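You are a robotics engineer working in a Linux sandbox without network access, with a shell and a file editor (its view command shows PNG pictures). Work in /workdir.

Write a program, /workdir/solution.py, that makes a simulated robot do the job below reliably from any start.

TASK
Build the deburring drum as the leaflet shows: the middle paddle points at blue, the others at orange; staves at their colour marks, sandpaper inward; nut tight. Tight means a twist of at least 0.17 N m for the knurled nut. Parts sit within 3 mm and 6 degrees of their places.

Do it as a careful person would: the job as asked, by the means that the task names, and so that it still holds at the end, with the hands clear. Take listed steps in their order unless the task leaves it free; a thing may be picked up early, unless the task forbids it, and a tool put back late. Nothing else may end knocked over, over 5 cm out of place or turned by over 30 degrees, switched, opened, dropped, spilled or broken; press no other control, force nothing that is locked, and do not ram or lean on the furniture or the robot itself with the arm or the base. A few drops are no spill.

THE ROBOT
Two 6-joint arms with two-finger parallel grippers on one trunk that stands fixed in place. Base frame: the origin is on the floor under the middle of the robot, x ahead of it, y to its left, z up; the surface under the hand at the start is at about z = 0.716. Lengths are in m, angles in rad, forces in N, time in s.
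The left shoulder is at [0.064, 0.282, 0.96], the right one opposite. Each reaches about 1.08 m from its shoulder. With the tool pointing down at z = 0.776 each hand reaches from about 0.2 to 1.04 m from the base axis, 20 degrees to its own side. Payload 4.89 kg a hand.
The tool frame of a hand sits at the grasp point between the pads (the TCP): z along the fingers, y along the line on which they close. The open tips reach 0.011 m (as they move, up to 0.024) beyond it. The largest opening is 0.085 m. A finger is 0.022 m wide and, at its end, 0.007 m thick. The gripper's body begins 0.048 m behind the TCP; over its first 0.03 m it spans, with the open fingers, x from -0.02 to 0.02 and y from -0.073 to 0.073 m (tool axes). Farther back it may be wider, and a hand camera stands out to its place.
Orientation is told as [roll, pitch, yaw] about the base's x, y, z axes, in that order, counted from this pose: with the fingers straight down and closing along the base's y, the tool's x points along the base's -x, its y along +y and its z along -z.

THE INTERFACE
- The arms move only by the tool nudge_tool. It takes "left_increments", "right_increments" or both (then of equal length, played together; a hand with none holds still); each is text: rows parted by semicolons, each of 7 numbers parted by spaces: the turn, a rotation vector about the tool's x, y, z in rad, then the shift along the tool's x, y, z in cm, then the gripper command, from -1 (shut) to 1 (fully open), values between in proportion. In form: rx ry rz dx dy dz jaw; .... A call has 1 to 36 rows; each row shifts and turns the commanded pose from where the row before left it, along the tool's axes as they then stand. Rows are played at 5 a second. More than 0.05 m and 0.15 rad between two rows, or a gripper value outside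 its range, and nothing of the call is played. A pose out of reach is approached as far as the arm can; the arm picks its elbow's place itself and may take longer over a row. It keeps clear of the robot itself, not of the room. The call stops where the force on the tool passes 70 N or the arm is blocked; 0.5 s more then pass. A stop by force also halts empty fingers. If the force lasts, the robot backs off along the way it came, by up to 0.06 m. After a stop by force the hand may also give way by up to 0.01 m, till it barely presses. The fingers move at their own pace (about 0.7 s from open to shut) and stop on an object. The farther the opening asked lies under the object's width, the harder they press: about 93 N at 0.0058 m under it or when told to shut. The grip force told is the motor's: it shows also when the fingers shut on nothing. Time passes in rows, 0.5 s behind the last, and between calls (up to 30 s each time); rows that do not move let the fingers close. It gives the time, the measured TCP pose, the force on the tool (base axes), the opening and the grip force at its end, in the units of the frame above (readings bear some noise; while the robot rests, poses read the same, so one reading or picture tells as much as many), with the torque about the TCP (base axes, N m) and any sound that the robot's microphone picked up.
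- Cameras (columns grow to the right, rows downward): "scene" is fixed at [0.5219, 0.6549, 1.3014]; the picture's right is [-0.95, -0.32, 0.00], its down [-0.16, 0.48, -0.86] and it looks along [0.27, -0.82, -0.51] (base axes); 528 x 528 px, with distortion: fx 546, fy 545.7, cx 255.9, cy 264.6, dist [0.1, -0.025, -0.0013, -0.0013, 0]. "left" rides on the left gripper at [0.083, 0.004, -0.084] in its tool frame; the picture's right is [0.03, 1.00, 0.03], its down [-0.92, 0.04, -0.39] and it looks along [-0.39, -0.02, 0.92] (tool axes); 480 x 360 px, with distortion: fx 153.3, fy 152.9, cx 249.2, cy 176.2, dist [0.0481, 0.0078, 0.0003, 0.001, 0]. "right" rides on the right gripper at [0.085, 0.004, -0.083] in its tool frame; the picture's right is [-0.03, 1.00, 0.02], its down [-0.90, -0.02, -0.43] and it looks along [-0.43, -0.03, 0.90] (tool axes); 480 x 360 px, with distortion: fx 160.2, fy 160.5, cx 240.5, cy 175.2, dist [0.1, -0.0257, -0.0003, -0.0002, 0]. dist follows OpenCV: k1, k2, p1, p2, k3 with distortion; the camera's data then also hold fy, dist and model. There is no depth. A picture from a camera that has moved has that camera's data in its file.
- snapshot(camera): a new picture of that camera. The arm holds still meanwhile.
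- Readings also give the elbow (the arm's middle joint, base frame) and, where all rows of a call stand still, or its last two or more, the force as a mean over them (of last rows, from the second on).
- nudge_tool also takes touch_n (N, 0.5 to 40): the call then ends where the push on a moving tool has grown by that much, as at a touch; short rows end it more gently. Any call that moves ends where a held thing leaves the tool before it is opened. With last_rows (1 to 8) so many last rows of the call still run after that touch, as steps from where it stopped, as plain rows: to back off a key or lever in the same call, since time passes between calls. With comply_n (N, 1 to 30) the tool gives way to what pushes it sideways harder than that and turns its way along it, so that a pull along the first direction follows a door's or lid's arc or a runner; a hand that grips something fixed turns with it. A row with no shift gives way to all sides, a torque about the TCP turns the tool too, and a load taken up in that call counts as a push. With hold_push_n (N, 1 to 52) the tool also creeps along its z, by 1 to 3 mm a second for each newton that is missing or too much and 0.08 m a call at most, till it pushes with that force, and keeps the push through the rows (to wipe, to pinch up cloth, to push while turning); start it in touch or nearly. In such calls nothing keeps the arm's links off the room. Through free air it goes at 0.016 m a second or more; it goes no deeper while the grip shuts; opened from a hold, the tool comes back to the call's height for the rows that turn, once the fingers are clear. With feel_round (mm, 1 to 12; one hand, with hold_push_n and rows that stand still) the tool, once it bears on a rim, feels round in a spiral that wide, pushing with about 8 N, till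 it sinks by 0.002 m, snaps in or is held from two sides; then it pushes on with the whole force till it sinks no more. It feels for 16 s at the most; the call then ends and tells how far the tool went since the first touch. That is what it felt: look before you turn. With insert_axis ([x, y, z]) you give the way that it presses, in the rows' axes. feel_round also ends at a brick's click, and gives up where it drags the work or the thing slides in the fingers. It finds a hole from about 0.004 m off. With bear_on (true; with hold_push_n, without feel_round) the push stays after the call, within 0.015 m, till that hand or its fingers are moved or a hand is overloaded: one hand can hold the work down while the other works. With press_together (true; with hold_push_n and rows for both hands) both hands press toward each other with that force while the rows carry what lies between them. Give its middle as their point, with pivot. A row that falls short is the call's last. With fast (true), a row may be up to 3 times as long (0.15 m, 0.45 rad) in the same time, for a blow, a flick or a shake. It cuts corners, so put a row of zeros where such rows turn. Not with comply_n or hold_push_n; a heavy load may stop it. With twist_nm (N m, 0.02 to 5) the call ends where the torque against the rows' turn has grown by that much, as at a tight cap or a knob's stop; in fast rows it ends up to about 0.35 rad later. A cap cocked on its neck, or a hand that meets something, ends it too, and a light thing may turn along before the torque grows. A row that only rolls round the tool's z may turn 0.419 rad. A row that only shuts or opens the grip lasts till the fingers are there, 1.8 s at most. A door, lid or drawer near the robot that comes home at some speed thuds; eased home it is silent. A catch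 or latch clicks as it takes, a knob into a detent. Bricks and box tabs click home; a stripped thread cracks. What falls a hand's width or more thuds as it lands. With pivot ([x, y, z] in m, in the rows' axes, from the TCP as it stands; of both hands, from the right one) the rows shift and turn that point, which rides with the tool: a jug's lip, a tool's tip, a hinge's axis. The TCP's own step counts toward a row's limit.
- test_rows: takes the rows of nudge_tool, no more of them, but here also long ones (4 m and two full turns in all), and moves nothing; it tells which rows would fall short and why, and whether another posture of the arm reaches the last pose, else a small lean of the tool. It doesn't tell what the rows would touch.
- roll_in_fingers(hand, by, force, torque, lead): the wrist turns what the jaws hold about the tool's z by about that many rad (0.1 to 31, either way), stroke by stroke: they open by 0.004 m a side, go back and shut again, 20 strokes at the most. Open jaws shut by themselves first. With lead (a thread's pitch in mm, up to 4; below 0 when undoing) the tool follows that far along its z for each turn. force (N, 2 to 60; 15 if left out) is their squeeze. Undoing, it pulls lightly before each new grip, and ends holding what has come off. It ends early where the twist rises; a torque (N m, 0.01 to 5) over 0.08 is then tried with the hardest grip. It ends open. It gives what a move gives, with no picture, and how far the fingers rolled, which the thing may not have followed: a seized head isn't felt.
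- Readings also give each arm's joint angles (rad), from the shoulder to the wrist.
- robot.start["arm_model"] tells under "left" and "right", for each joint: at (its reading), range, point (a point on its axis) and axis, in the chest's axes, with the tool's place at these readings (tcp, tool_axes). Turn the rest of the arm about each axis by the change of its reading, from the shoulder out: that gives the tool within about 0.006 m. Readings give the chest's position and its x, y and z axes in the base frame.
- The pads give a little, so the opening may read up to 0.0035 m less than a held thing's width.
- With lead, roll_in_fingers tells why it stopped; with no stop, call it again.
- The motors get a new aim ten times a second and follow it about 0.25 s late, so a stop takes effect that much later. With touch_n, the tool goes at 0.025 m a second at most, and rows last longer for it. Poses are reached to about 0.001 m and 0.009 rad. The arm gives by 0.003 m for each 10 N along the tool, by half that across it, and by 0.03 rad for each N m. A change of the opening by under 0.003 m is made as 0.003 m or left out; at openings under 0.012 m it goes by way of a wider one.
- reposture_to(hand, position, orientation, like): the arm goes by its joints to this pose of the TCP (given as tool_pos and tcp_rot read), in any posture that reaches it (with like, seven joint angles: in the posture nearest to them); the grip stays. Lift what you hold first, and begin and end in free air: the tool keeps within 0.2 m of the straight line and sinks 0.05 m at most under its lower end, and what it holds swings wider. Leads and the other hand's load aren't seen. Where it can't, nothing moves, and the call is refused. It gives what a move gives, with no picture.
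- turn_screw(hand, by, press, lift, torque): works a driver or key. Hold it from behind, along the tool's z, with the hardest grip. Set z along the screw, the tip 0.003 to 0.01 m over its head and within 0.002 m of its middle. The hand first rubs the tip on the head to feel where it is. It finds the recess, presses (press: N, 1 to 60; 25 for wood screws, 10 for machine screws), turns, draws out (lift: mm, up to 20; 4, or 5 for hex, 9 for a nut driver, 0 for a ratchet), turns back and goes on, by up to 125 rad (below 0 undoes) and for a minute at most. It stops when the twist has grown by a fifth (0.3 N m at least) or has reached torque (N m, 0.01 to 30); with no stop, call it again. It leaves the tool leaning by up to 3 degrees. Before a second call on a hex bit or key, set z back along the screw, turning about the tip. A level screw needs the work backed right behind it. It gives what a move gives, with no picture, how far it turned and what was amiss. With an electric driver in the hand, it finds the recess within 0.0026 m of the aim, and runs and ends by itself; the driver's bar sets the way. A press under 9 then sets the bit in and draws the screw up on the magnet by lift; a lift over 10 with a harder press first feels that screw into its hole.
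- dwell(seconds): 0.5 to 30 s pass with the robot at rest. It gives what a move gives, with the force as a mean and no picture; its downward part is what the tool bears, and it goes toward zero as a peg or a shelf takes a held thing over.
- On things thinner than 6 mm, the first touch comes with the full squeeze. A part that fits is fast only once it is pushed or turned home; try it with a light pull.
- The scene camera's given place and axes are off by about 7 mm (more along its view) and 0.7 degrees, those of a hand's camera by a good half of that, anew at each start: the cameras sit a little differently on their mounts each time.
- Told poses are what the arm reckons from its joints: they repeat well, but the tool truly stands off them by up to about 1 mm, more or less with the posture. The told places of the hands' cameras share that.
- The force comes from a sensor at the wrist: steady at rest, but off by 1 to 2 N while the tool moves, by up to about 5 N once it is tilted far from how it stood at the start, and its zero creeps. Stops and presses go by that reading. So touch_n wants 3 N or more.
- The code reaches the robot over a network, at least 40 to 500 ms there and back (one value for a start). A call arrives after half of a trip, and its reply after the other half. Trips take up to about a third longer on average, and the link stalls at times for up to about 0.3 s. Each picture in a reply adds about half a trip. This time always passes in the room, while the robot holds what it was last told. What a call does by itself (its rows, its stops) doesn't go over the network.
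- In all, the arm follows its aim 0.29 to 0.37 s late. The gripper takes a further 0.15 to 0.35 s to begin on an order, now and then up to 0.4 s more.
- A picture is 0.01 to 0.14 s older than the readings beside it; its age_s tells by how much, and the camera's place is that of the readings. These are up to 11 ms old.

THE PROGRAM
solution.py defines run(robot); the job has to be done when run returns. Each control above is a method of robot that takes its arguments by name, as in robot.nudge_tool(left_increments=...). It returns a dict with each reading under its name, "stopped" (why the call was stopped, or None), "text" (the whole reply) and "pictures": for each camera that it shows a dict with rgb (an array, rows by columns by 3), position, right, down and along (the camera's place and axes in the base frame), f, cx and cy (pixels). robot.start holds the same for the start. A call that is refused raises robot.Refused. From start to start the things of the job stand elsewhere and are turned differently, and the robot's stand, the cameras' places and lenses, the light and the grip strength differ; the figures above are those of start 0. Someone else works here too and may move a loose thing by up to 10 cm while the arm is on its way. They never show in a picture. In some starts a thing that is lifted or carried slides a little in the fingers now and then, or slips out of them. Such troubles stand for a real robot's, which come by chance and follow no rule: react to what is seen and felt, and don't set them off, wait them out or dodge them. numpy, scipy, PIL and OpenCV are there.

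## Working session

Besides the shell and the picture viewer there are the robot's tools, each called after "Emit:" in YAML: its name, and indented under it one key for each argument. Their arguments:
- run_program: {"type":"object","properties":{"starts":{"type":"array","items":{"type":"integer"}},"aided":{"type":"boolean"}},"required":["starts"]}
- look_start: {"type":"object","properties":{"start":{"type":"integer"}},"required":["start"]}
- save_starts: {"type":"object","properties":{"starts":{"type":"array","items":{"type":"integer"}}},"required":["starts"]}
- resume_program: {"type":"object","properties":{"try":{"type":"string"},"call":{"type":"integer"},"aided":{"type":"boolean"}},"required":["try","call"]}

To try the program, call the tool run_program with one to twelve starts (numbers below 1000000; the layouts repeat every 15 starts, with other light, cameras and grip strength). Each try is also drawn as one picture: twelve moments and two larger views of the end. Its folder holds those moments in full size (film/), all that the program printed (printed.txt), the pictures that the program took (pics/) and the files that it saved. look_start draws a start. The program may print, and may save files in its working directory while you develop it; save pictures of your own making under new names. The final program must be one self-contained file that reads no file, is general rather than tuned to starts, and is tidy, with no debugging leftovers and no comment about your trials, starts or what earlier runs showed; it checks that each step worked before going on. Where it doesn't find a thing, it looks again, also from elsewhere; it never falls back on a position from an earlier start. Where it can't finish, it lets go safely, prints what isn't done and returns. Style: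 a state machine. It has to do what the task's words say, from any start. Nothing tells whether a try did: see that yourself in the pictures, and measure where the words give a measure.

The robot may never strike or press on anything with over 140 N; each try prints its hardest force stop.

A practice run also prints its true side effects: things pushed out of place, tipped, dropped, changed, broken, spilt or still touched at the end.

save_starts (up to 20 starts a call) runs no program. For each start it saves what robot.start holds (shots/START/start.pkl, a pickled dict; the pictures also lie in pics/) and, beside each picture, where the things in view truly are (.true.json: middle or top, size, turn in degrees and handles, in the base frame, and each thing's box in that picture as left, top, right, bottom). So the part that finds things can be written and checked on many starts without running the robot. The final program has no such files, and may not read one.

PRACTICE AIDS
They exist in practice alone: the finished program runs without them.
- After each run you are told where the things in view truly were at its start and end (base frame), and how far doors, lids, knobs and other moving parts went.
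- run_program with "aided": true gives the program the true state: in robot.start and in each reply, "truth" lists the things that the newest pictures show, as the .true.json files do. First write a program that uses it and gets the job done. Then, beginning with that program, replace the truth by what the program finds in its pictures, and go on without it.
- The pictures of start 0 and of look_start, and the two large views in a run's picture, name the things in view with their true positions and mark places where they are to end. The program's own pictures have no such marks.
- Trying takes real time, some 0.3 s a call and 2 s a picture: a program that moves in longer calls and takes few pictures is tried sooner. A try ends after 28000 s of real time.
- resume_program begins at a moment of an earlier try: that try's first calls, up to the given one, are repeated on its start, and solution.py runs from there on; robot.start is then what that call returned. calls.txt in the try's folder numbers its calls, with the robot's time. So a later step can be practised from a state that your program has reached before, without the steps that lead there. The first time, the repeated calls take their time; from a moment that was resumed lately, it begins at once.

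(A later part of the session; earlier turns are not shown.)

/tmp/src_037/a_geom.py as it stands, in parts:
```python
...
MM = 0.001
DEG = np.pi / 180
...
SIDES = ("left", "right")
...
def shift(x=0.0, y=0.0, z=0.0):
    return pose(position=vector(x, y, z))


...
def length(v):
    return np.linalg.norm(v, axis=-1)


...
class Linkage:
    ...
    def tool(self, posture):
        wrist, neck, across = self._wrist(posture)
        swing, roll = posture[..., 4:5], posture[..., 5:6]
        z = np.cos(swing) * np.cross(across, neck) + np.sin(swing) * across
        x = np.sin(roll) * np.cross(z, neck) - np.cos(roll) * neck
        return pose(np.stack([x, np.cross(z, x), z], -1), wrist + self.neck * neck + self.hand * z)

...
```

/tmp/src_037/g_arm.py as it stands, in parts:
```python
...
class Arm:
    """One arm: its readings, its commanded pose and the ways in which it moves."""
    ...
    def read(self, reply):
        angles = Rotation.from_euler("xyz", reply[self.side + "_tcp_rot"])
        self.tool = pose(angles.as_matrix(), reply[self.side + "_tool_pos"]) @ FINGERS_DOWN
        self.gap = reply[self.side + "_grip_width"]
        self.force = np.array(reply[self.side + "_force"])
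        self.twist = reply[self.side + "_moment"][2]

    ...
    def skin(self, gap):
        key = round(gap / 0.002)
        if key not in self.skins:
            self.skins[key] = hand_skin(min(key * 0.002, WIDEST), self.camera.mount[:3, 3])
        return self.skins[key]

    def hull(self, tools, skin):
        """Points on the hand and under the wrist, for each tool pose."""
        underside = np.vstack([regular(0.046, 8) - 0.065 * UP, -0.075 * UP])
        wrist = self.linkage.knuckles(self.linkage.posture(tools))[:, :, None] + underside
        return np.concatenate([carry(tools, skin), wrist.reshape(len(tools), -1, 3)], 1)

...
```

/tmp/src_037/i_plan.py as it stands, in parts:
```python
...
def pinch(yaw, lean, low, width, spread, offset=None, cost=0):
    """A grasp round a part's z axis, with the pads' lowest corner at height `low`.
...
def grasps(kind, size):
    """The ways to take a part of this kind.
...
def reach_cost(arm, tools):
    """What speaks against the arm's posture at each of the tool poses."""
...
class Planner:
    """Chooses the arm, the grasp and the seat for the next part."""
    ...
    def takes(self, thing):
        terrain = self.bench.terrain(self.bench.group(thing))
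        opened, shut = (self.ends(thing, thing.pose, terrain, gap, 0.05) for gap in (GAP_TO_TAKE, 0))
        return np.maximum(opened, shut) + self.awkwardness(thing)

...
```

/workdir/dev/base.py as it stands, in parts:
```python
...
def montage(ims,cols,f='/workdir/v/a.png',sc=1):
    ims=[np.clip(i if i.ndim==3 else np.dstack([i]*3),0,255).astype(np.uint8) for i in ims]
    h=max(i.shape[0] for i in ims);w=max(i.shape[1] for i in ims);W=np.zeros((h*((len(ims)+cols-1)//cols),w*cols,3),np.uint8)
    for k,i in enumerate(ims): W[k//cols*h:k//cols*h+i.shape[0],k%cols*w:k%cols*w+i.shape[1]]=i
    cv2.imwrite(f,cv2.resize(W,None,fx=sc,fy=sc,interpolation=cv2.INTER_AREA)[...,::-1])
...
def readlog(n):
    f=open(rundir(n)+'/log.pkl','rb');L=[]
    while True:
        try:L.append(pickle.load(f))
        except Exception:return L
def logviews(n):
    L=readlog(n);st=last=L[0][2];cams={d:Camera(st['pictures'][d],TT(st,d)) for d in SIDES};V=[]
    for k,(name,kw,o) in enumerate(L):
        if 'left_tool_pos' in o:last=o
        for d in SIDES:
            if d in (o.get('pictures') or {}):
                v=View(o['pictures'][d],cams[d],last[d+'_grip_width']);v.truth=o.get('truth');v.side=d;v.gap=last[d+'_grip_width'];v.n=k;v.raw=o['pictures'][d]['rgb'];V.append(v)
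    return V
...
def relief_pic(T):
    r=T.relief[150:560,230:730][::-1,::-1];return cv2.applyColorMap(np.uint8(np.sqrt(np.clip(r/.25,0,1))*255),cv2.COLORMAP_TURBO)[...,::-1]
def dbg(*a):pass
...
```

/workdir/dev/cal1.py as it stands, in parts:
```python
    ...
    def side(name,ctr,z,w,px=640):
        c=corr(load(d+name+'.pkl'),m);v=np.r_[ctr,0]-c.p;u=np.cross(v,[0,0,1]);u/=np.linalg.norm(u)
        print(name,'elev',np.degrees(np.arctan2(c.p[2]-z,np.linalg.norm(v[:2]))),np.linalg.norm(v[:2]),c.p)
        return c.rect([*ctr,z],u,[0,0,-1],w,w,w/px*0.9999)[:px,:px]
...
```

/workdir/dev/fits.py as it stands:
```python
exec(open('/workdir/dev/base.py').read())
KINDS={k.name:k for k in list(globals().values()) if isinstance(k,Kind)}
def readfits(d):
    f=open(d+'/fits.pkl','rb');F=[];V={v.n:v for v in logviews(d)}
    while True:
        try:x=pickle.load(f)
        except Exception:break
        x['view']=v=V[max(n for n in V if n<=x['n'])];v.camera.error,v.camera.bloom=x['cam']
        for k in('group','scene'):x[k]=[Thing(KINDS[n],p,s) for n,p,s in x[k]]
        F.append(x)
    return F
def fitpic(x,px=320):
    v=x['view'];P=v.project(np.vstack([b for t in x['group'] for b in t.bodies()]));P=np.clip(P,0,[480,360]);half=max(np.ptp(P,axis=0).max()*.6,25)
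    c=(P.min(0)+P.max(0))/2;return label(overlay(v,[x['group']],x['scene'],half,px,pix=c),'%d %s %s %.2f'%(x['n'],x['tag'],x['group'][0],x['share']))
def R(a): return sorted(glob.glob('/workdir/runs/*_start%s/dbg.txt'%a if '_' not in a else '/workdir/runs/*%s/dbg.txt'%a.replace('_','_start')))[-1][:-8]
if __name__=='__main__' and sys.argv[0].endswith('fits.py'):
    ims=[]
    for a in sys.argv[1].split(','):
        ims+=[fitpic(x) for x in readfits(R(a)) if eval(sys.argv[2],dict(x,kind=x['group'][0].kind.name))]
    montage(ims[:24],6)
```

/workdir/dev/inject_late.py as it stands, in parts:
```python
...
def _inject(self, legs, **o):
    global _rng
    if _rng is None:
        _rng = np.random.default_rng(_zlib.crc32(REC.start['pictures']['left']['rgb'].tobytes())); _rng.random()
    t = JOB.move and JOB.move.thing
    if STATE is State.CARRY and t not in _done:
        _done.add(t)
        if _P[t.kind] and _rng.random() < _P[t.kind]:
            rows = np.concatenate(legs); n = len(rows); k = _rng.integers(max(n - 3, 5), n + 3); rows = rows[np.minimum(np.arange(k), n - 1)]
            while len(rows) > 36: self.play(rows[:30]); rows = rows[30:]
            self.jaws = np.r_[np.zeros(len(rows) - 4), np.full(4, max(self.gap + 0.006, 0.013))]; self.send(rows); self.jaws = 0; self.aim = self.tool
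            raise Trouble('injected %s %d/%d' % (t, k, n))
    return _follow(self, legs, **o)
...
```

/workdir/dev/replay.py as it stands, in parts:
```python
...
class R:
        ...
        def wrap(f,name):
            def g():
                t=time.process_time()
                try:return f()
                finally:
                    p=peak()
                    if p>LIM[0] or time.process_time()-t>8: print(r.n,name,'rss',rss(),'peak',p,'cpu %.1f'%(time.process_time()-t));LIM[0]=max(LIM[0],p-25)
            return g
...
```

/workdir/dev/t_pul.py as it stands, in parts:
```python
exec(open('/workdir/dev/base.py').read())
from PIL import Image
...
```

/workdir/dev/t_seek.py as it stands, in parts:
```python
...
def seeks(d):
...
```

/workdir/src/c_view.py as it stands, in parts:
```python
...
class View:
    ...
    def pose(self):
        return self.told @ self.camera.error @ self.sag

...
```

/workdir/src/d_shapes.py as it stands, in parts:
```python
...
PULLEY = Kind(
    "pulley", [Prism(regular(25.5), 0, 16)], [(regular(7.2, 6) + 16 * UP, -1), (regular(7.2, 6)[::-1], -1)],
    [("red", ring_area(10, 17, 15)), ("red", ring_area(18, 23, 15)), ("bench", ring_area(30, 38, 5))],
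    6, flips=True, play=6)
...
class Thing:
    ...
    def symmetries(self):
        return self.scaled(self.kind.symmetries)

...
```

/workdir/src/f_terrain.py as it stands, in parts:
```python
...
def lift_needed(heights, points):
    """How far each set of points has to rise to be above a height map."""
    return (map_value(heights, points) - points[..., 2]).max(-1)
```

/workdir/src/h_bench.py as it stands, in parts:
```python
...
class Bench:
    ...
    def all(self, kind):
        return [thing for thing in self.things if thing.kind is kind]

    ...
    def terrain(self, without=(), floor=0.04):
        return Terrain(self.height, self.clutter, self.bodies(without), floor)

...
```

Emit:
run_program:
  starts: [93,94,200,201,202,203,204,210]
  aided: true

```text
start 93: the program ran to its end; ended at 1158 s after 431 calls; force stops 0; side effects: none; picture: runs/040_start93/film.png
truly, at the start (base frame, m): drum base middle [0.729, -0.215, 0.798], turned -49.0 degrees; sanding stave middle [0.753, -0.035, 0.77], turned 90.0 degrees; sanding stave middle [0.754, 0.042, 0.77], turned -90.0 degrees; sanding stave middle [0.807, 0.042, 0.77], turned -89.0 degrees; sanding stave middle [0.806, -0.036, 0.77], turned -90.0 degrees; sanding stave middle [0.7, -0.035, 0.77], turned -90.0 degrees; sanding stave middle [0.7, 0.043, 0.77], turned -90.0 degrees; drum paddle middle [0.561, -0.498, 0.73], turned 30.0 degrees; drum paddle middle [0.541, -0.098, 0.73], turned 161.0 degrees; drum paddle middle [0.537, -0.236, 0.73], turned -16.0 degrees; drum end disc middle [0.726, -0.424, 0.734], turned -109.0 degrees; ball bearing middle [0.481, -0.367, 0.724], turned 145.0 degrees; drive pulley middle [0.592, 0.057, 0.728], turned -101.0 degrees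; knurled nut middle [0.518, -0.297, 0.727], turned -52.0 degrees; thumb nut middle [0.623, 0.164, 0.727], turned -125.0 degrees; press punch middle [0.643, 0.262, 0.746], turned -106.0 degrees
truly, at the end (base frame, m): drum base middle [0.732, -0.215, 0.798], turned -57.0 degrees; sanding stave middle [0.69, -0.194, 0.77], turned 64.0 degrees; sanding stave middle [0.692, -0.241, 0.77], turned 123.0 degrees; sanding stave middle [0.771, -0.189, 0.77], turned -57.0 degrees; sanding stave middle [0.729, -0.168, 0.77], turned 3.0 degrees; sanding stave middle [0.734, -0.262, 0.77], turned -177.0 degrees; sanding stave middle [0.773, -0.236, 0.77], turned -116.0 degrees; drum paddle middle [0.732, -0.223, 0.751], turned -177.0 degrees; drum paddle middle [0.724, -0.212, 0.794], turned 63.0 degrees; drum paddle middle [0.725, -0.219, 0.772], turned 123.0 degrees; drum end disc middle [0.732, -0.215, 0.821], turned -56.0 degrees; drive pulley middle [0.732, -0.215, 0.852], turned -172.0 degrees; black plug middle [0.499, -0.61, 0.725], turned -48.0 degrees; red plug middle [0.474, -0.564, 0.724], turned -14.0 degrees; yellow plug middle [0.541, -0.644, 0.724], turned 13.0 degrees; blue plug middle [0.438, -0.519, 0.724], turned -7.0 degrees

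start 94: the program ran to its end; ended at 995 s after 397 calls; force stops 0; side effects: none; picture: runs/040_start94/film.png
truly, at the start (base frame, m): drum base middle [0.892, 0.243, 0.793], turned 120.0 degrees; sanding stave middle [0.698, 0.498, 0.765], turned 81.0 degrees; sanding stave middle [0.75, 0.489, 0.765], turned 81.0 degrees; sanding stave middle [0.789, 0.405, 0.765], turned -99.0 degrees; sanding stave middle [0.738, 0.414, 0.765], turned 82.0 degrees; sanding stave middle [0.686, 0.422, 0.765], turned -99.0 degrees; sanding stave middle [0.802, 0.481, 0.765], turned 81.0 degrees; drum paddle middle [0.761, 0.285, 0.726], turned -174.0 degrees; drum paddle middle [0.71, 0.14, 0.726], turned -138.0 degrees; drum paddle middle [0.704, 0.049, 0.726], turned 144.0 degrees; drum end disc middle [0.902, 0.051, 0.73], turned -103.0 degrees; ball bearing middle [0.79, 0.172, 0.72], turned -99.0 degrees; drive pulley middle [0.88, -0.07, 0.724], turned 41.0 degrees; knurled nut middle [0.755, -0.109, 0.723], turned -87.0 degrees; thumb nut middle [0.62, 0.521, 0.723], turned -135.0 degrees; stave rack middle [0.744, 0.452, 0.726], turned -99.0 degrees
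truly, at the end (base frame, m): drum base middle [0.893, 0.236, 0.793], turned 127.0 degrees; sanding stave middle [0.936, 0.218, 0.765], turned -113.0 degrees; sanding stave middle [0.898, 0.191, 0.765], turned -173.0 degrees; sanding stave middle [0.856, 0.209, 0.765], turned 127.0 degrees; sanding stave middle [0.851, 0.255, 0.765], turned 66.0 degrees; drum end disc middle [0.893, 0.236, 0.816], turned -114.0 degrees; drive pulley middle [0.893, 0.236, 0.847], turned 66.0 degrees; knurled nut middle [0.893, 0.236, 0.863], turned 26.0 degrees; press punch middle [0.622, 0.627, 0.74], turned -77.0 degrees; press punch middle [0.655, 0.635, 0.74], turned -77.0 degrees; thumb nut middle [0.62, 0.521, 0.723], turned -135.0 degrees; press punch middle [0.689, 0.643, 0.74], turned -77.0 degrees; punch rack middle [0.672, 0.639, 0.727], turned -77.0 degrees; press punch middle [0.722, 0.651, 0.74], turned -77.0 degrees; punch holder middle [0.587, 0.84, 0.722], turned -53.0 degrees; thumb nut middle [0.754, 0.583, 0.723], turned -74.0 degrees

start 200: the program ran to its end; ended at 1409 s after 500 calls; force stops 0; side effects: none; picture: runs/040_start200/film.png
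truly, at the start (base frame, m): drum base middle [0.932, 0.105, 0.788], turned 81.0 degrees; sanding stave middle [0.914, 0.273, 0.76], turned 113.0 degrees; sanding stave middle [0.867, 0.253, 0.76], turned 113.0 degrees; sanding stave middle [0.933, 0.363, 0.76], turned -67.0 degrees; sanding stave middle [0.885, 0.342, 0.76], turned -67.0 degrees; sanding stave middle [0.962, 0.293, 0.76], turned -67.0 degrees; sanding stave middle [0.837, 0.322, 0.76], turned -67.0 degrees; drum paddle middle [0.785, 0.149, 0.722], turned 41.0 degrees; drum paddle middle [0.735, 0.068, 0.722], turned -123.0 degrees; drum paddle middle [0.745, -0.024, 0.722], turned -167.0 degrees; drum end disc middle [0.951, -0.089, 0.725], turned -170.0 degrees; ball bearing middle [0.808, -0.169, 0.716], turned 161.0 degrees; drive pulley middle [0.76, -0.209, 0.719], turned -168.0 degrees; knurled nut middle [0.917, -0.261, 0.719], turned -179.0 degrees; press punch middle [0.722, 0.543, 0.738], turned -112.0 degrees; press punch middle [0.756, 0.528, 0.738], turned -112.0 degrees
truly, at the end (base frame, m): drum base middle [0.837, 0.096, 0.788], turned 49.0 degrees; sanding stave middle [0.829, 0.051, 0.76], turned 169.0 degrees; sanding stave middle [0.794, 0.081, 0.76], turned 109.0 degrees; sanding stave middle [0.872, 0.066, 0.76], turned -131.0 degrees; drum paddle middle [0.843, 0.091, 0.762], turned -131.0 degrees; drum end disc middle [0.837, 0.096, 0.809], turned 170.0 degrees; drive pulley middle [0.837, 0.096, 0.84], turned 169.0 degrees; knurled nut middle [0.837, 0.096, 0.856], turned 29.0 degrees; press punch middle [0.722, 0.543, 0.738], turned -112.0 degrees; press punch middle [0.756, 0.528, 0.738], turned -112.0 degrees; punch holder middle [0.735, 0.69, 0.717], turned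 -72.0 degrees; press punch middle [0.79, 0.514, 0.738], turned -112.0 degrees; punch rack middle [0.773, 0.521, 0.724], turned -112.0 degrees

start 201: the program ran to its end; ended at 1530 s after 567 calls; force stops 0; side effects: none; picture: runs/040_start201/film.png
truly, at the start (base frame, m): drum base middle [0.744, -0.11, 0.801], turned 22.0 degrees; sanding stave middle [0.764, 0.09, 0.771], turned -80.0 degrees; sanding stave middle [0.71, 0.08, 0.771], turned 99.0 degrees; sanding stave middle [0.819, 0.1, 0.771], turned -80.0 degrees; sanding stave middle [0.695, 0.16, 0.771], turned -80.0 degrees; sanding stave middle [0.804, 0.18, 0.771], turned -81.0 degrees; sanding stave middle [0.75, 0.17, 0.771], turned -80.0 degrees; drum paddle middle [0.599, 0.132, 0.73], turned 98.0 degrees; drum paddle middle [0.596, -0.25, 0.73], turned -88.0 degrees; drum paddle middle [0.586, -0.134, 0.73], turned -56.0 degrees; drum end disc middle [0.767, -0.306, 0.733], turned -157.0 degrees; ball bearing middle [0.569, -0.352, 0.723], turned 76.0 degrees; drive pulley middle [0.597, -0.033, 0.727], turned 119.0 degrees; knurled nut middle [0.625, -0.298, 0.726], turned -63.0 degrees; press punch middle [0.612, 0.36, 0.745], turned -82.0 degrees; press punch middle [0.649, 0.365, 0.745], turned -82.0 degrees
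truly, at the end (base frame, m): drum base middle [0.75, -0.103, 0.801], turned 21.0 degrees; sanding stave middle [0.719, -0.141, 0.771], turned 142.0 degrees; sanding stave middle [0.78, -0.064, 0.771], turned -39.0 degrees; sanding stave middle [0.798, -0.11, 0.771], turned -99.0 degrees; sanding stave middle [0.768, -0.148, 0.771], turned -159.0 degrees; sanding stave middle [0.732, -0.057, 0.771], turned 22.0 degrees; sanding stave middle [0.701, -0.096, 0.771], turned 82.0 degrees; drum paddle middle [0.747, -0.095, 0.796], turned 21.0 degrees; drum paddle middle [0.742, -0.101, 0.773], turned 81.0 degrees; drum paddle middle [0.758, -0.104, 0.751], turned -102.0 degrees; drum end disc middle [0.75, -0.103, 0.824], turned -38.0 degrees; drive pulley middle [0.75, -0.103, 0.857], turned 81.0 degrees; knurled nut middle [0.75, -0.103, 0.874], turned 84.0 degrees; punch holder middle [0.538, 0.533, 0.725], turned -92.0 degrees; blue plug middle [0.569, -0.498, 0.723], turned -11.0 degrees; red plug middle [0.609, -0.459, 0.723], turned 1.0 degrees

start 202: the program ran to its end; ended at 1431 s after 556 calls; force stops 0; side effects: none; picture: runs/040_start202/film.png
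truly, at the start (base frame, m): drum base middle [0.788, -0.113, 0.794], turned 113.0 degrees; sanding stave middle [0.749, 0.127, 0.765], turned -105.0 degrees; sanding stave middle [0.768, 0.205, 0.765], turned -104.0 degrees; sanding stave middle [0.695, 0.14, 0.765], turned -104.0 degrees; sanding stave middle [0.715, 0.219, 0.765], turned 76.0 degrees; sanding stave middle [0.822, 0.192, 0.765], turned 76.0 degrees; sanding stave middle [0.802, 0.113, 0.765], turned 76.0 degrees; drum paddle middle [0.59, -0.315, 0.724], turned 113.0 degrees; drum paddle middle [0.641, -0.031, 0.724], turned -49.0 degrees; drum paddle middle [0.608, -0.194, 0.724], turned 54.0 degrees; drum end disc middle [0.788, -0.296, 0.727], turned -7.0 degrees; ball bearing middle [0.595, -0.135, 0.717], turned 106.0 degrees; drive pulley middle [0.619, 0.152, 0.721], turned -90.0 degrees; knurled nut middle [0.673, -0.15, 0.721], turned -12.0 degrees; red plug middle [0.584, -0.398, 0.717], turned -10.0 degrees; black plug middle [0.645, -0.431, 0.718], turned -28.0 degrees
truly, at the end (base frame, m): drum base middle [0.798, -0.106, 0.794], turned 108.0 degrees; sanding stave middle [0.752, -0.121, 0.765], turned 108.0 degrees; sanding stave middle [0.762, -0.074, 0.765], turned 48.0 degrees; sanding stave middle [0.788, -0.154, 0.765], turned 168.0 degrees; drum paddle middle [0.804, -0.112, 0.745], turned -133.0 degrees; drum end disc middle [0.798, -0.106, 0.818], turned -132.0 degrees; drive pulley middle [0.798, -0.106, 0.85], turned 166.0 degrees; knurled nut middle [0.798, -0.106, 0.867], turned 61.0 degrees; blue plug middle [0.536, -0.47, 0.717], turned -9.0 degrees; yellow plug middle [0.684, -0.525, 0.717], turned 15.0 degrees; red plug middle [0.584, -0.398, 0.717], turned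 -10.0 degrees; black plug middle [0.645, -0.431, 0.718], turned -28.0 degrees

start 203: the program ran to its end; ended at 1329 s after 460 calls; force stops 0; side effects: none; picture: runs/040_start203/film.png
truly, at the start (base frame, m): drum base middle [0.873, 0.065, 0.806], turned -47.0 degrees; sanding stave middle [0.914, 0.323, 0.778], turned -77.0 degrees; sanding stave middle [0.863, 0.311, 0.778], turned -77.0 degrees; sanding stave middle [0.83, 0.226, 0.778], turned -77.0 degrees; sanding stave middle [0.88, 0.237, 0.778], turned 103.0 degrees; sanding stave middle [0.931, 0.249, 0.778], turned -77.0 degrees; sanding stave middle [0.812, 0.3, 0.778], turned -77.0 degrees; drum paddle middle [0.718, 0.162, 0.74], turned -10.0 degrees; drum paddle middle [0.793, -0.087, 0.74], turned 37.0 degrees; drum paddle middle [0.761, -0.003, 0.74], turned 166.0 degrees; drum end disc middle [0.975, -0.121, 0.743], turned 177.0 degrees; ball bearing middle [1.012, 0.022, 0.734], turned 125.0 degrees; drive pulley middle [0.719, 0.07, 0.737], turned 61.0 degrees; knurled nut middle [0.792, -0.194, 0.737], turned 103.0 degrees; red plug middle [0.778, -0.3, 0.734], turned 1.0 degrees; blue plug middle [0.708, -0.38, 0.734], turned 55.0 degrees
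truly, at the end (base frame, m): drum base middle [0.831, 0.081, 0.806], turned -64.0 degrees; sanding stave middle [0.872, 0.102, 0.778], turned -64.0 degrees; sanding stave middle [0.834, 0.127, 0.778], turned -5.0 degrees; sanding stave middle [0.79, 0.061, 0.778], turned 116.0 degrees; sanding stave middle [0.793, 0.107, 0.778], turned 56.0 degrees; drum paddle middle [0.838, 0.085, 0.76], turned -64.0 degrees; drum end disc middle [0.831, 0.081, 0.828], turned 176.0 degrees; drive pulley middle [0.831, 0.082, 0.859], turned -65.0 degrees; knurled nut middle [0.831, 0.081, 0.875], turned -142.0 degrees; thumb nut middle [0.725, 0.416, 0.737], turned -103.0 degrees; blue plug middle [0.708, -0.38, 0.734], turned 55.0 degrees; punch rack middle [0.786, 0.499, 0.742], turned -100.0 degrees; press punch middle [0.804, 0.495, 0.756], turned -100.0 degrees

start 204: the program ran to its end; ended at 1128 s after 443 calls; force stops 0; side effects: none; picture: runs/040_start204/film.png
truly, at the start (base frame, m): drum base middle [0.816, -0.273, 0.788], turned -33.0 degrees; sanding stave middle [0.882, 0.015, 0.762], turned 64.0 degrees; sanding stave middle [0.838, 0.036, 0.762], turned 64.0 degrees; sanding stave middle [0.806, -0.028, 0.762], turned 64.0 degrees; sanding stave middle [0.85, -0.05, 0.762], turned 64.0 degrees; sanding stave middle [0.926, -0.007, 0.762], turned 64.0 degrees; sanding stave middle [0.894, -0.071, 0.762], turned 64.0 degrees; drum paddle middle [0.766, 0.067, 0.726], turned 51.0 degrees; drum paddle middle [0.681, -0.155, 0.726], turned -31.0 degrees; drum paddle middle [0.678, -0.343, 0.726], turned -139.0 degrees; drum end disc middle [0.727, -0.478, 0.729], turned -94.0 degrees; ball bearing middle [0.571, -0.407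, 0.72], turned -6.0 degrees; drive pulley middle [0.601, -0.236, 0.723], turned -37.0 degrees; knurled nut middle [0.594, -0.364, 0.723], turned -126.0 degrees; red plug middle [0.512, -0.521, 0.72], turned -59.0 degrees; black plug middle [0.585, -0.549, 0.721], turned -11.0 degrees
truly, at the end (base frame, m): drum base middle [0.792, -0.294, 0.788], turned -31.0 degrees; sanding stave middle [0.814, -0.331, 0.762], turned -150.0 degrees; sanding stave middle [0.771, -0.256, 0.762], turned 30.0 degrees; sanding stave middle [0.814, -0.256, 0.762], turned -30.0 degrees; sanding stave middle [0.836, -0.294, 0.762], turned -90.0 degrees; sanding stave middle [0.749, -0.293, 0.762], turned 90.0 degrees; sanding stave middle [0.77, -0.331, 0.762], turned 150.0 degrees; drum paddle middle [0.796, -0.287, 0.784], turned -30.0 degrees; drum paddle middle [0.795, -0.3, 0.745], turned -156.0 degrees; drum paddle middle [0.788, -0.3, 0.764], turned 149.0 degrees; drum end disc middle [0.792, -0.293, 0.809], turned -30.0 degrees; drive pulley middle [0.792, -0.294, 0.838], turned -90.0 degrees; knurled nut middle [0.792, -0.294, 0.853], turned 85.0 degrees; blue plug middle [0.487, -0.591, 0.72], turned -8.0 degrees; yellow plug middle [0.553, -0.608, 0.72], turned 23.0 degrees; red plug middle [0.512, -0.521, 0.72], turned -59.0 degrees

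start 210: the program ran to its end; ended at 1177 s after 445 calls; force stops 0; side effects: none; picture: runs/040_start210/film.png
truly, at the start (base frame, m): drum base middle [0.857, -0.079, 0.789], turned -67.0 degrees; sanding stave middle [0.796, 0.114, 0.763], turned -83.0 degrees; sanding stave middle [0.788, 0.185, 0.763], turned -83.0 degrees; sanding stave middle [0.894, 0.125, 0.763], turned -83.0 degrees; sanding stave middle [0.845, 0.12, 0.763], turned 97.0 degrees; sanding stave middle [0.885, 0.197, 0.763], turned 97.0 degrees; sanding stave middle [0.837, 0.191, 0.763], turned -83.0 degrees; drum paddle middle [0.731, 0.106, 0.726], turned -160.0 degrees; drum paddle middle [0.729, 0.003, 0.726], turned 158.0 degrees; drum paddle middle [0.724, -0.16, 0.726], turned -103.0 degrees; drum end disc middle [0.896, -0.268, 0.73], turned 112.0 degrees; ball bearing middle [0.936, 0.05, 0.721], turned 128.0 degrees; drive pulley middle [0.963, -0.146, 0.724], turned -172.0 degrees; knurled nut middle [0.684, -0.285, 0.724], turned -174.0 degrees; blue plug middle [0.646, -0.431, 0.721], turned 16.0 degrees; red plug middle [0.696, -0.39, 0.721], turned 22.0 degrees
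truly, at the end (base frame, m): drum base middle [0.864, -0.079, 0.789], turned -81.0 degrees; sanding stave middle [0.836, -0.045, 0.763], turned 40.0 degrees; sanding stave middle [0.821, -0.086, 0.763], turned 100.0 degrees; sanding stave middle [0.848, -0.12, 0.763], turned 159.0 degrees; sanding stave middle [0.879, -0.038, 0.763], turned -20.0 degrees; drum end disc middle [0.864, -0.079, 0.81], turned 40.0 degrees; ball bearing middle [0.864, -0.079, 0.828], turned 142.0 degrees; drive pulley middle [0.864, -0.079, 0.839], turned 41.0 degrees; knurled nut middle [0.864, -0.079, 0.854], turned 167.0 degrees; press punch middle [0.646, 0.421, 0.741], turned -102.0 degrees; punch holder middle [0.688, 0.605, 0.723], turned -63.0 degrees; blue plug middle [0.646, -0.431, 0.721], turned 16.0 degrees; press punch middle [0.679, 0.414, 0.741], turned -102.0 degrees; black plug middle [0.724, -0.492, 0.722], turned -25.0 degrees; press punch middle [0.713, 0.406, 0.741], turned -102.0 degrees; punch rack middle [0.696, 0.41, 0.728], turned -102.0 degrees
```

```bash
cd /workdir && python dev/story.py 40
```

```text
040_200: paR45 paL35 
    inj@58 f.88/t180/e15 f.87/t180/e15 PAL-128c8 paR45 paL35 BAL15c9 stL38 diR-15 beR15 
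    inj@280 f.60/t0 f.58/t0 beL0 puL15 
    inj@328 f.94/t0 f.93/t0 puL0 <sunk -0.3> <askew pulley> puL0 nuR15 
    inj@401 f.80/t180 f.78/t180 NUR-128c13 nuR65c5 | The drum is built and its nut is tight.
040_201: paR52 
    inj@42 f.79/t162/e16 f.78/t162/e16 PAR-128c8 !paddle is not where it was@80 f.81/t180/e18 f.83/t180/e18 PAR-128c8 paL52 <askew lower paddle> paR-42 paR35 stR30 stL38 stL30 stR30 stL38 diR0 !(right hand): held thing left tool@306 f.98/t0 f.99/t0 diR0 !(right hand): held thing left tool@335 f.99/t0 f.97/t0 diR0 beR0 
    inj@381 f.42/t0/e137 f.32/t0/e141 f.32/t0/e139 beR0 puR0 
    inj@436 f.89/t0 f.94/t0 puR0 nuR0 
    inj@482 f.47/t90 f.88/t90 nuR45 | The drum is built and its nut is tight.
040_202: paR52 
    inj@40 f.91/t0 f.92/t0 paL52 paR35 
    inj@94 f.85/t0 f.84/t0 paR35 
    inj@142 f.89/t0 f.86/t0 paR35 stL25 stR30 stL25 stR30 stL30 diR0 beR0 
    inj@313 f.47/t0/e142 f.36/t0/e142 f.27/t0/e161 beR0 puR0 
    inj@367 f.63/t30/e10 f.84/t30 puR15 !pulley does not come to rest in its seat@412 puR0 nuR0 
    inj@450 f.84/t180 f.89/t180 NUL-128c8 nuR65c5 | The drum is built and its nut is tight.
040_203: paR35 paL35 
    inj@76 f.41/t0/e39 f.84/t0 paL35 BAL15c8 stL38 stL25 stL38 diR30 beR45 
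    inj@265 f.64/t0 f.68/t0 beL0 puL0 
    inj@312 f.82/t33 f.89/t33 puL0 <sunk 0.3> nuR15 
    inj@370 f.92/t0 f.97/t0 nuL15 | The drum is built and its nut is tight.
040_204: paR45 paR35 paL45 
    inj@78 f.77/t0 f.78/t0 paR35 BAR0c9 stR38 stR25 stR46 stR25 diR0 beR0 
    inj@257 f.58/t0 f.63/t0 beR0 <sunk 0.5> puR0 
    inj@313 f.95/t0 f.94/t0 puR15 nuR0 
    inj@359 f.88/t0 f.85/t0 nuR0 | The drum is built and its nut is tight.
040_210: paR35 
    inj@44 f.83/t0 f.84/t0 paR35 stL38 stL-38 stL38 stL46 stR30 diR15 beL30 
    inj@247 f.37/t0/e135 f.32/t0/e137 f.29/t0/e134 beL30 !there is no way to put pulley on@293 puR45 
    inj@307 f.95/t180 f.98/t180 puR-15 nuR15 
    inj@354 f.97/t0 f.93/t0 nuR15 | The drum is built and its nut is tight.
040_93: paR52 paR35 
    inj@76 f.91/t0 f.90/t0 paR35 stR30 stR38 stL30 stR38 h[-0.7 0.0 3.5 -0.2] diR0 beR0 
    inj@247 f.64/t0 f.65/t0 beR0 <sunk 0.5> puR0 
    inj@299 f.89/t0 f.94/t0 puR0 nuR0 
    inj@345 f.95/t0 f.97/t0 nuR0 | The drum is built and its nut is tight.
040_94: paL45 paL35 stL38 stL-38 stL38 stL-30 diL15 beL0 
    inj@210 f.38/t30 f.52/t30/e7 f.77/t30 beL15 puL30 
    inj@264 f.92/t0 f.93/t0 puL15 nuL15 
    inj@312 f.82/t0 f.86/t0 nuL15 | The drum is built and its nut is tight.
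```

```bash
cd /workdir && export OMP_NUM_THREADS=1 OPENBLAS_NUM_THREADS=1; grep "seated nut" runs/040_start93/dbg.txt; grep -n "paddle" runs/040_start204/dbg.txt | grep -v cand | head -8;  awk -F'[][ ]' '$2>=280 && $2<=306' runs/040_start210/dbg.txt | grep -v cand | cut -c1-130; grep -h "MOVE pulley" runs/0*_start{30,45,60,75,90}/dbg.txt; python - <<'E'
exec(open('/workdir/dev/base.py').read())
L=readlog('runs/040_start204');last=None
for i,(n,k,o) in enumerate(L):
    T=o.get('truth') or [];b=[t for t in T if t['name']=='drum base']
    if b:
        P=[round(wrap((t['yaw']-b[0]['yaw'])*DEG,60*DEG)/DEG,1) for t in T if t['name']=='drum paddle' and length(np.subtract(t['centre'],b[0]['centre'])[:2])<.02 and t['centre'][2]-b[0]['centre'][2]<-.035]
        if P and P!=last: print(i,P,b[0]['yaw'],end='; ');last=P
E
```

```text
[382 1015]   seated nut 0.91 [0.1 0.3 0.7 0.0 -0.0 -0.0] ERR [0.7 0.5 -2.0 -0.0]
[430 1151]   seated nut 0.55 [-0.5 0.0 0.7 -0.0 -0.0 -0.0] ERR [-0.6 -0.7 -0.7 0.0]
6:[34 105] MOVE paddle -> lower paddle right lean 45 cost 0.7 cpu 29
7:[37 113]   locate paddle 0.77 [-0.4 -0.1 0.0 0.0 0.0 -0.5] ERR [0.0 -0.1 -0.8 -0.4]
8:[40 119]   held paddle 0.80 [-0.5 0.8 0.1 0.0 -0.0 0.6] ERR [0.0 0.4 -0.6 0.1]
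9:[43 127]   held paddle 0.77 [0.1 -0.2 0.0 0.0 -0.0 0.5] ERR [1.5 -0.2 0.6 0.6]
14:[51 150]   seated paddle 0.76 [-0.2 0.0 -0.2 0.0 -0.0 -0.4] ERR [1.1 -0.2 -1.1 -0.5]
15:[51 150] MOVE paddle -> middle paddle right lean 35 cost 0.4 cpu 29
16:[54 158]   locate paddle 0.82 [-0.2 -0.0 0.0 0.0 0.0 -1.1] ERR [0.7 -0.6 -0.8 -1.3]
17:[57 165]   held paddle 0.80 [-0.7 0.8 0.0 0.0 0.0 1.4] ERR [0.3 -0.3 -0.4 0.0]
[280 758]   locate bearing 0.96 [-0.5 -0.2 0.0 0.0 0.0 -0.0] ERR [-1.4 -0.3 -0.8 0.0]
[283 765]   held bearing 0.95 [-0.3 0.3 0.2 0.0 0.0 0.0] ERR [-0.6 -0.3 -0.8 0.0]
[286 771]   held bearing 0.85 [0.0 0.1 0.0 0.0 0.0 -0.0] ERR [-0.7 -0.5 -0.8 0.0]
[286 771]   locate base 0.95 [0.3 0.0 0.0 -0.0 -0.0 1.0] ERR [-0.9 -0.5 -0.2 1.3]
[289 784] try high 0.3 [0.149 0.191] [ 0.  -0.7  0.8]
[289 784] RELEASE
[293 790]   locate base 0.95 [0.2 -0.1 0.0 0.0 -0.0 -0.9] ERR [-0.6 -0.5 -0.2 0.4]
[293 790]   seated bearing 0.95 [-0.1 -0.2 0.5 0.0 -0.0 -0.0] ERR [-0.7 -0.7 -0.5 0.0]
[293 790] TROUBLE there is no way to put the pulley on
[293 790] RECOVER
[297 798]   locate base 0.93 [-0.3 0.1 0.0 0.0 0.0 -0.3] ERR [-1.0 -0.5 -0.2 0.1]
[297 798]   locate pulley 0.90 [-0.2 -0.3 0.0 -0.0 -0.0 1.8] ERR [-1.3 -0.8 -0.4 -0.6]
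[297 798]   locate nut 0.89 [-0.8 -0.0 0.0 0.0 0.0 0.0] ERR [0.1 0.4 -1.0 -0.0]
[297 798] missing []
[297 798] SEEK
[297 798] FIND
[297 798] MOVE pulley -> pulley right lean 45 cost 1.7 cpu 76
[302 814]   locate pulley 0.94 [1.2 0.4 0.0 0.0 -0.0 1.1] ERR [-0.1 -0.4 -0.4 0.5]
[305 821]   held pulley 0.93 [0.0 -0.4 0.3 0.0 -0.0 0.0] ERR [0.2 -0.0 -0.1 -0.5]
[241 660] MOVE pulley -> pulley right lean 45 cost 1.7 cpu 19
[401 973] MOVE pulley -> pulley right lean -15 cost 0.3 cpu 81
[431 1031] MOVE pulley -> pulley right lean 15 cost 0.1 cpu 89
[479 1182] MOVE pulley -> pulley right lean 15 cost 0.1 cpu 92
[509 1235] MOVE pulley -> pulley right lean 15 cost 0.1 cpu 100
51 [-0.0] -33.0; 68 [-1.0] -33.0; 82 [-7.0] -33.0; 119 [-6.0] -34.0; 129 [-7.0] -33.0; 201 [-6.0] -33.0; 233 [-7.0] -32.0; 249 [-6.0] -33.0; 442 [-5.0] -31.0; 
```

```bash
cd /workdir && export OMP_NUM_THREADS=1 OPENBLAS_NUM_THREADS=1; cat > dev/t_noway.py <<'E'
exec(open('/workdir/dev/t_seek.py').read())
d=R('040_210');L=readlog(d)
class Rb: start=L[0][2]
arms=[Arm(Rb,s) for s in SIDES]
n,B,t,W,u=next(seeks(d));P=Planner(B,arms);p=B.all(PULLEY)[0]
T=B.terrain([p]);ways=grasps(PULLEY,p.size);arm=arms[1]
for g in ways[:9]:
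    tools=p.pose@p.symmetries[:6]@g.tool
    rc=np.maximum(reach_cost(arm,tools),reach_cost(arm,shift(z=.05)@tools))
    print('lean',round(np.sign(g.tool[2,0])*np.arccos(-g.tool[2,2])/DEG),'reach',rc.round(1),*[(lift_needed(h,arm.hull(tools,arm.skin(g.width+.014)))/MM).round() for h in (T.parts,T.clutter)])
im=relief_pic(B.terrain());v=[v for v in logviews(d) if v.n==302][0]
montage([im,v.raw],2,'/tmp/m.png')
E
python dev/t_noway.py; cat > dev/yaws.py <<'E'
exec(open('/workdir/dev/base.py').read())
out=[]
for d in sorted(glob.glob('/workdir/runs/0[234]*')):
    if not os.path.exists(d+'/log.pkl') or int(d.split('/')[-1][:3])<int(sys.argv[1]): continue
    E={}
    for n,k,o in readlog(d):
        T=o.get('truth') or [];b=[t for t in T if t['name']=='drum base']
        for t in T if b else ():
            if t['name'] in('drum paddle','drive pulley') and length(np.subtract(t['centre'],b[0]['centre'])[:2])<.012 and not t['tilt']:
                z=round((t['centre'][2]-b[0]['centre'][2])/b[0]['size'][2]*.1543/.021+.22)
                if (t['name']=='drum paddle' and z<=0) or (t['name']=='drive pulley' and z==3): E[z]=round(wrap((t['yaw']-b[0]['yaw'])*DEG,60*DEG)/DEG)
    if E:
        out.append([E.get(z,0) for z in(-2,-1,0,3)]);txt=open(d+'/dbg.txt').read()
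        if max(map(abs,E.values()))>=4: print(d[-12:],out[-1],'drops',txt.count('injected')+txt.count('TROUBLE stopped'))
print(len(out),np.bincount(abs(np.array(out))[:,3]))
E
python dev/yaws.py 21
```

```text
lean 0 reach [inf inf inf inf inf inf] [-4. -4. -4. -4. -4. -4.] [ 1. 58. 68. 68. 58. 68.]
lean 15 reach [inf inf inf 0.3 0.1 inf] [-4. -4. -4. -4. -4. -4.] [43. 62. 68.  2.  2. 68.]
lean -15 reach [0.3 0.1 inf inf inf inf] [64. -4. -4. -4. -4. -4.] [ -5.  -5.  68. 113.  97.  68.]
lean 30 reach [inf inf inf  0.  0. inf] [-4. -4. -4. -4. -4. -4.] [89. 81. 73. -4. -4. 73.]
lean -30 reach [ 0.  0. inf inf inf inf] [83. -4. -4. -4. -4. -4.] [ -4.  -4.  73. 163. 143.  73.]
lean 45 reach [inf inf inf  0.  0. inf] [-4. -4. -4. 90. -4. -4.] [142. 126.  80.  -4.  -4.  87.]
lean -40 reach [ 0.  0. inf inf inf inf] [114.  -4.  -4.  -4.  -4.  -4.] [ -4.  -4.  83. 201. 177.  77.]
lean 65 reach [inf inf inf 0.2 0.3 inf] [ -3.  -3.   4. 140.  42.  -3.] [208. 202.  91.  37.  48. 107.]
lean 80 reach [inf inf inf inf inf inf] [ 27.  27.  27. 170. 118.  27.] [256. 266. 103. 114. 124. 128.]
/022_start43 [0, 0, 0, 6] drops 0
/022_start46 [0, -1, 0, 6] drops 2
/023_start52 [0, 0, 2, -4] drops 0
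/023_start54 [0, 0, 0, -6] drops 0
/023_start55 [-1, 0, 0, -5] drops 0
/025_start53 [0, 0, -2, 4] drops 1
/026_start56 [1, 4, 1, 2] drops 8
/026_start66 [0, 6, 4, 0] drops 6
/027_start65 [0, 3, 1, -6] drops 5
/027_start68 [0, -5, 0, 0] drops 3
/027_start69 [0, 0, 0, -5] drops 6
/039_start95 [0, 0, 0, -4] drops 4
/039_start99 [-3, 0, 0, 4] drops 5
040_start204 [-5, 0, 1, 1] drops 4
/040_start93 [0, 0, 0, 5] drops 4
77 [49 11  6  0  4  3  4]
```

View /tmp/m.png

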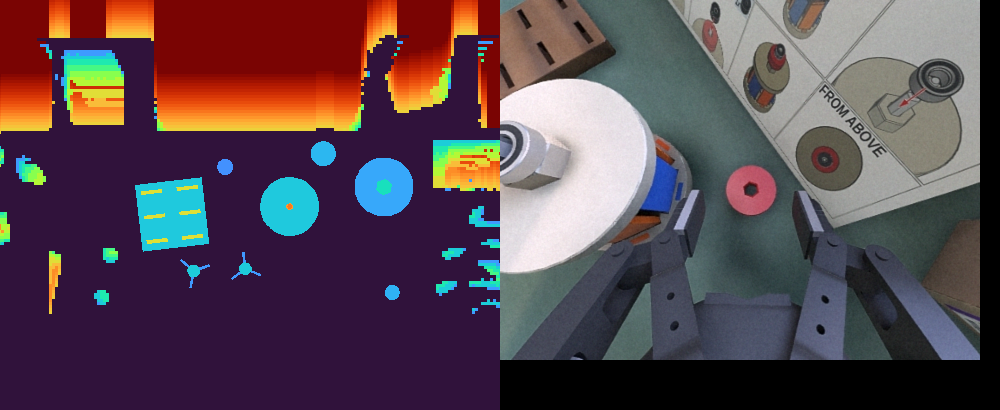

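```bash
cd /workdir && export OMP_NUM_THREADS=1 OPENBLAS_NUM_THREADS=1; cat > dev/t_noway.py <<'E'
exec(open('/workdir/dev/t_seek.py').read())
d=R('040_210');L=readlog(d)
class Rb: start=L[0][2]
arms=[Arm(Rb,s) for s in SIDES]
n,B,t,W,u=[s for s in seeks(d) if 250<s[0]<280][-1];P=Planner(B,arms);p=B.all(PULLEY)[0]
T=B.terrain([p])
yaws=np.arange(0,360,5)
for arm in arms:
  for lean in range(-40,70,5):
    tools=np.array([shift(*p.position)@pinch(y,lean,2*MM,51*MM*p.size,()).tool for y in yaws])
    rc=np.maximum(reach_cost(arm,tools),reach_cost(arm,shift(z=.05)@tools))
    pa,cl=[lift_needed(h,arm.hull(tools,arm.skin(51*MM*p.size+.014))) for h in (T.parts,T.clutter)]
    pa0,cl0=[lift_needed(h,arm.hull(tools,arm.skin(51*MM*p.size))) for h in (T.parts,T.clutter)]
    pa=np.maximum(pa,pa0);cl=np.maximum(cl,cl0)
    s=''.join(' ' if r==np.inf else '#' if a>0 else '.' if c<0 else str(min(9,int(c*100))) for r,a,c in zip(rc,pa,cl))
    if s.strip(' #'): print(arm.side[0],'%3d'%lean,s)
print(np.isfinite(P.takes(p)).sum())
E
python dev/t_noway.py; sed -n '/^def hand_skin/,/^class/p' src/b_hand.py
```

```text
r -40 ############5566778                                          ###########
r -35 #############566777                                          ###########
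r -30 #############566777                                          ###########
r -25 ##############66777                                          ###########
r -20 ###############666                                            ##########
r -15 ################6                                              #########
r -10 ##.############                                                  #######
r  10                              1222222    ###########                     
r  15                            #########    ############6                   
r  20                           ##########    ###########666                  
r  25                          ###########    ##########66777                 
r  30                          ###########    #########566777                 
r  35                          ###########    #########566777                 
r  40                          ###########    ########5566778                 
r  45                          ###########    #######..566778                 
r  50                          ###########     ######..566788                 
r  55                          ###########     ######...57788                 
r  60                          ##########      ######22157789                 
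r  65                           #########       ########47899                 
1
def hand_skin(gap, lens):
    """Points all over the hand and its camera, in the tool frame."""
    x, y, z = lens / MM
    blocks = finger_blocks(gap) + [
        loft((-78, -20, 20, -42, 42), (-102, -32, 32, -38, 38)),
        loft((-82, -58, -36, -20, 20), (-121, -58, -36, -20, 20)),
        loft((z + 4, -12 + x, 17 + x, y - 16, y + 16), (z - 30, x - 10, x + 23, y - 16, y + 16)),
        loft((z - 10, x - 12, x, -4, 4), (-121, 30, 45, -4, 4))]
    angle, back = grid(np.arange(0, 360, 12) * DEG, np.arange(0.102, 0.24, 0.012))
    barrel = vector(0.04 * np.cos(angle), 0.04 * np.sin(angle), -back)
    return np.vstack([block_skin(block) for block in blocks] + [barrel])
```

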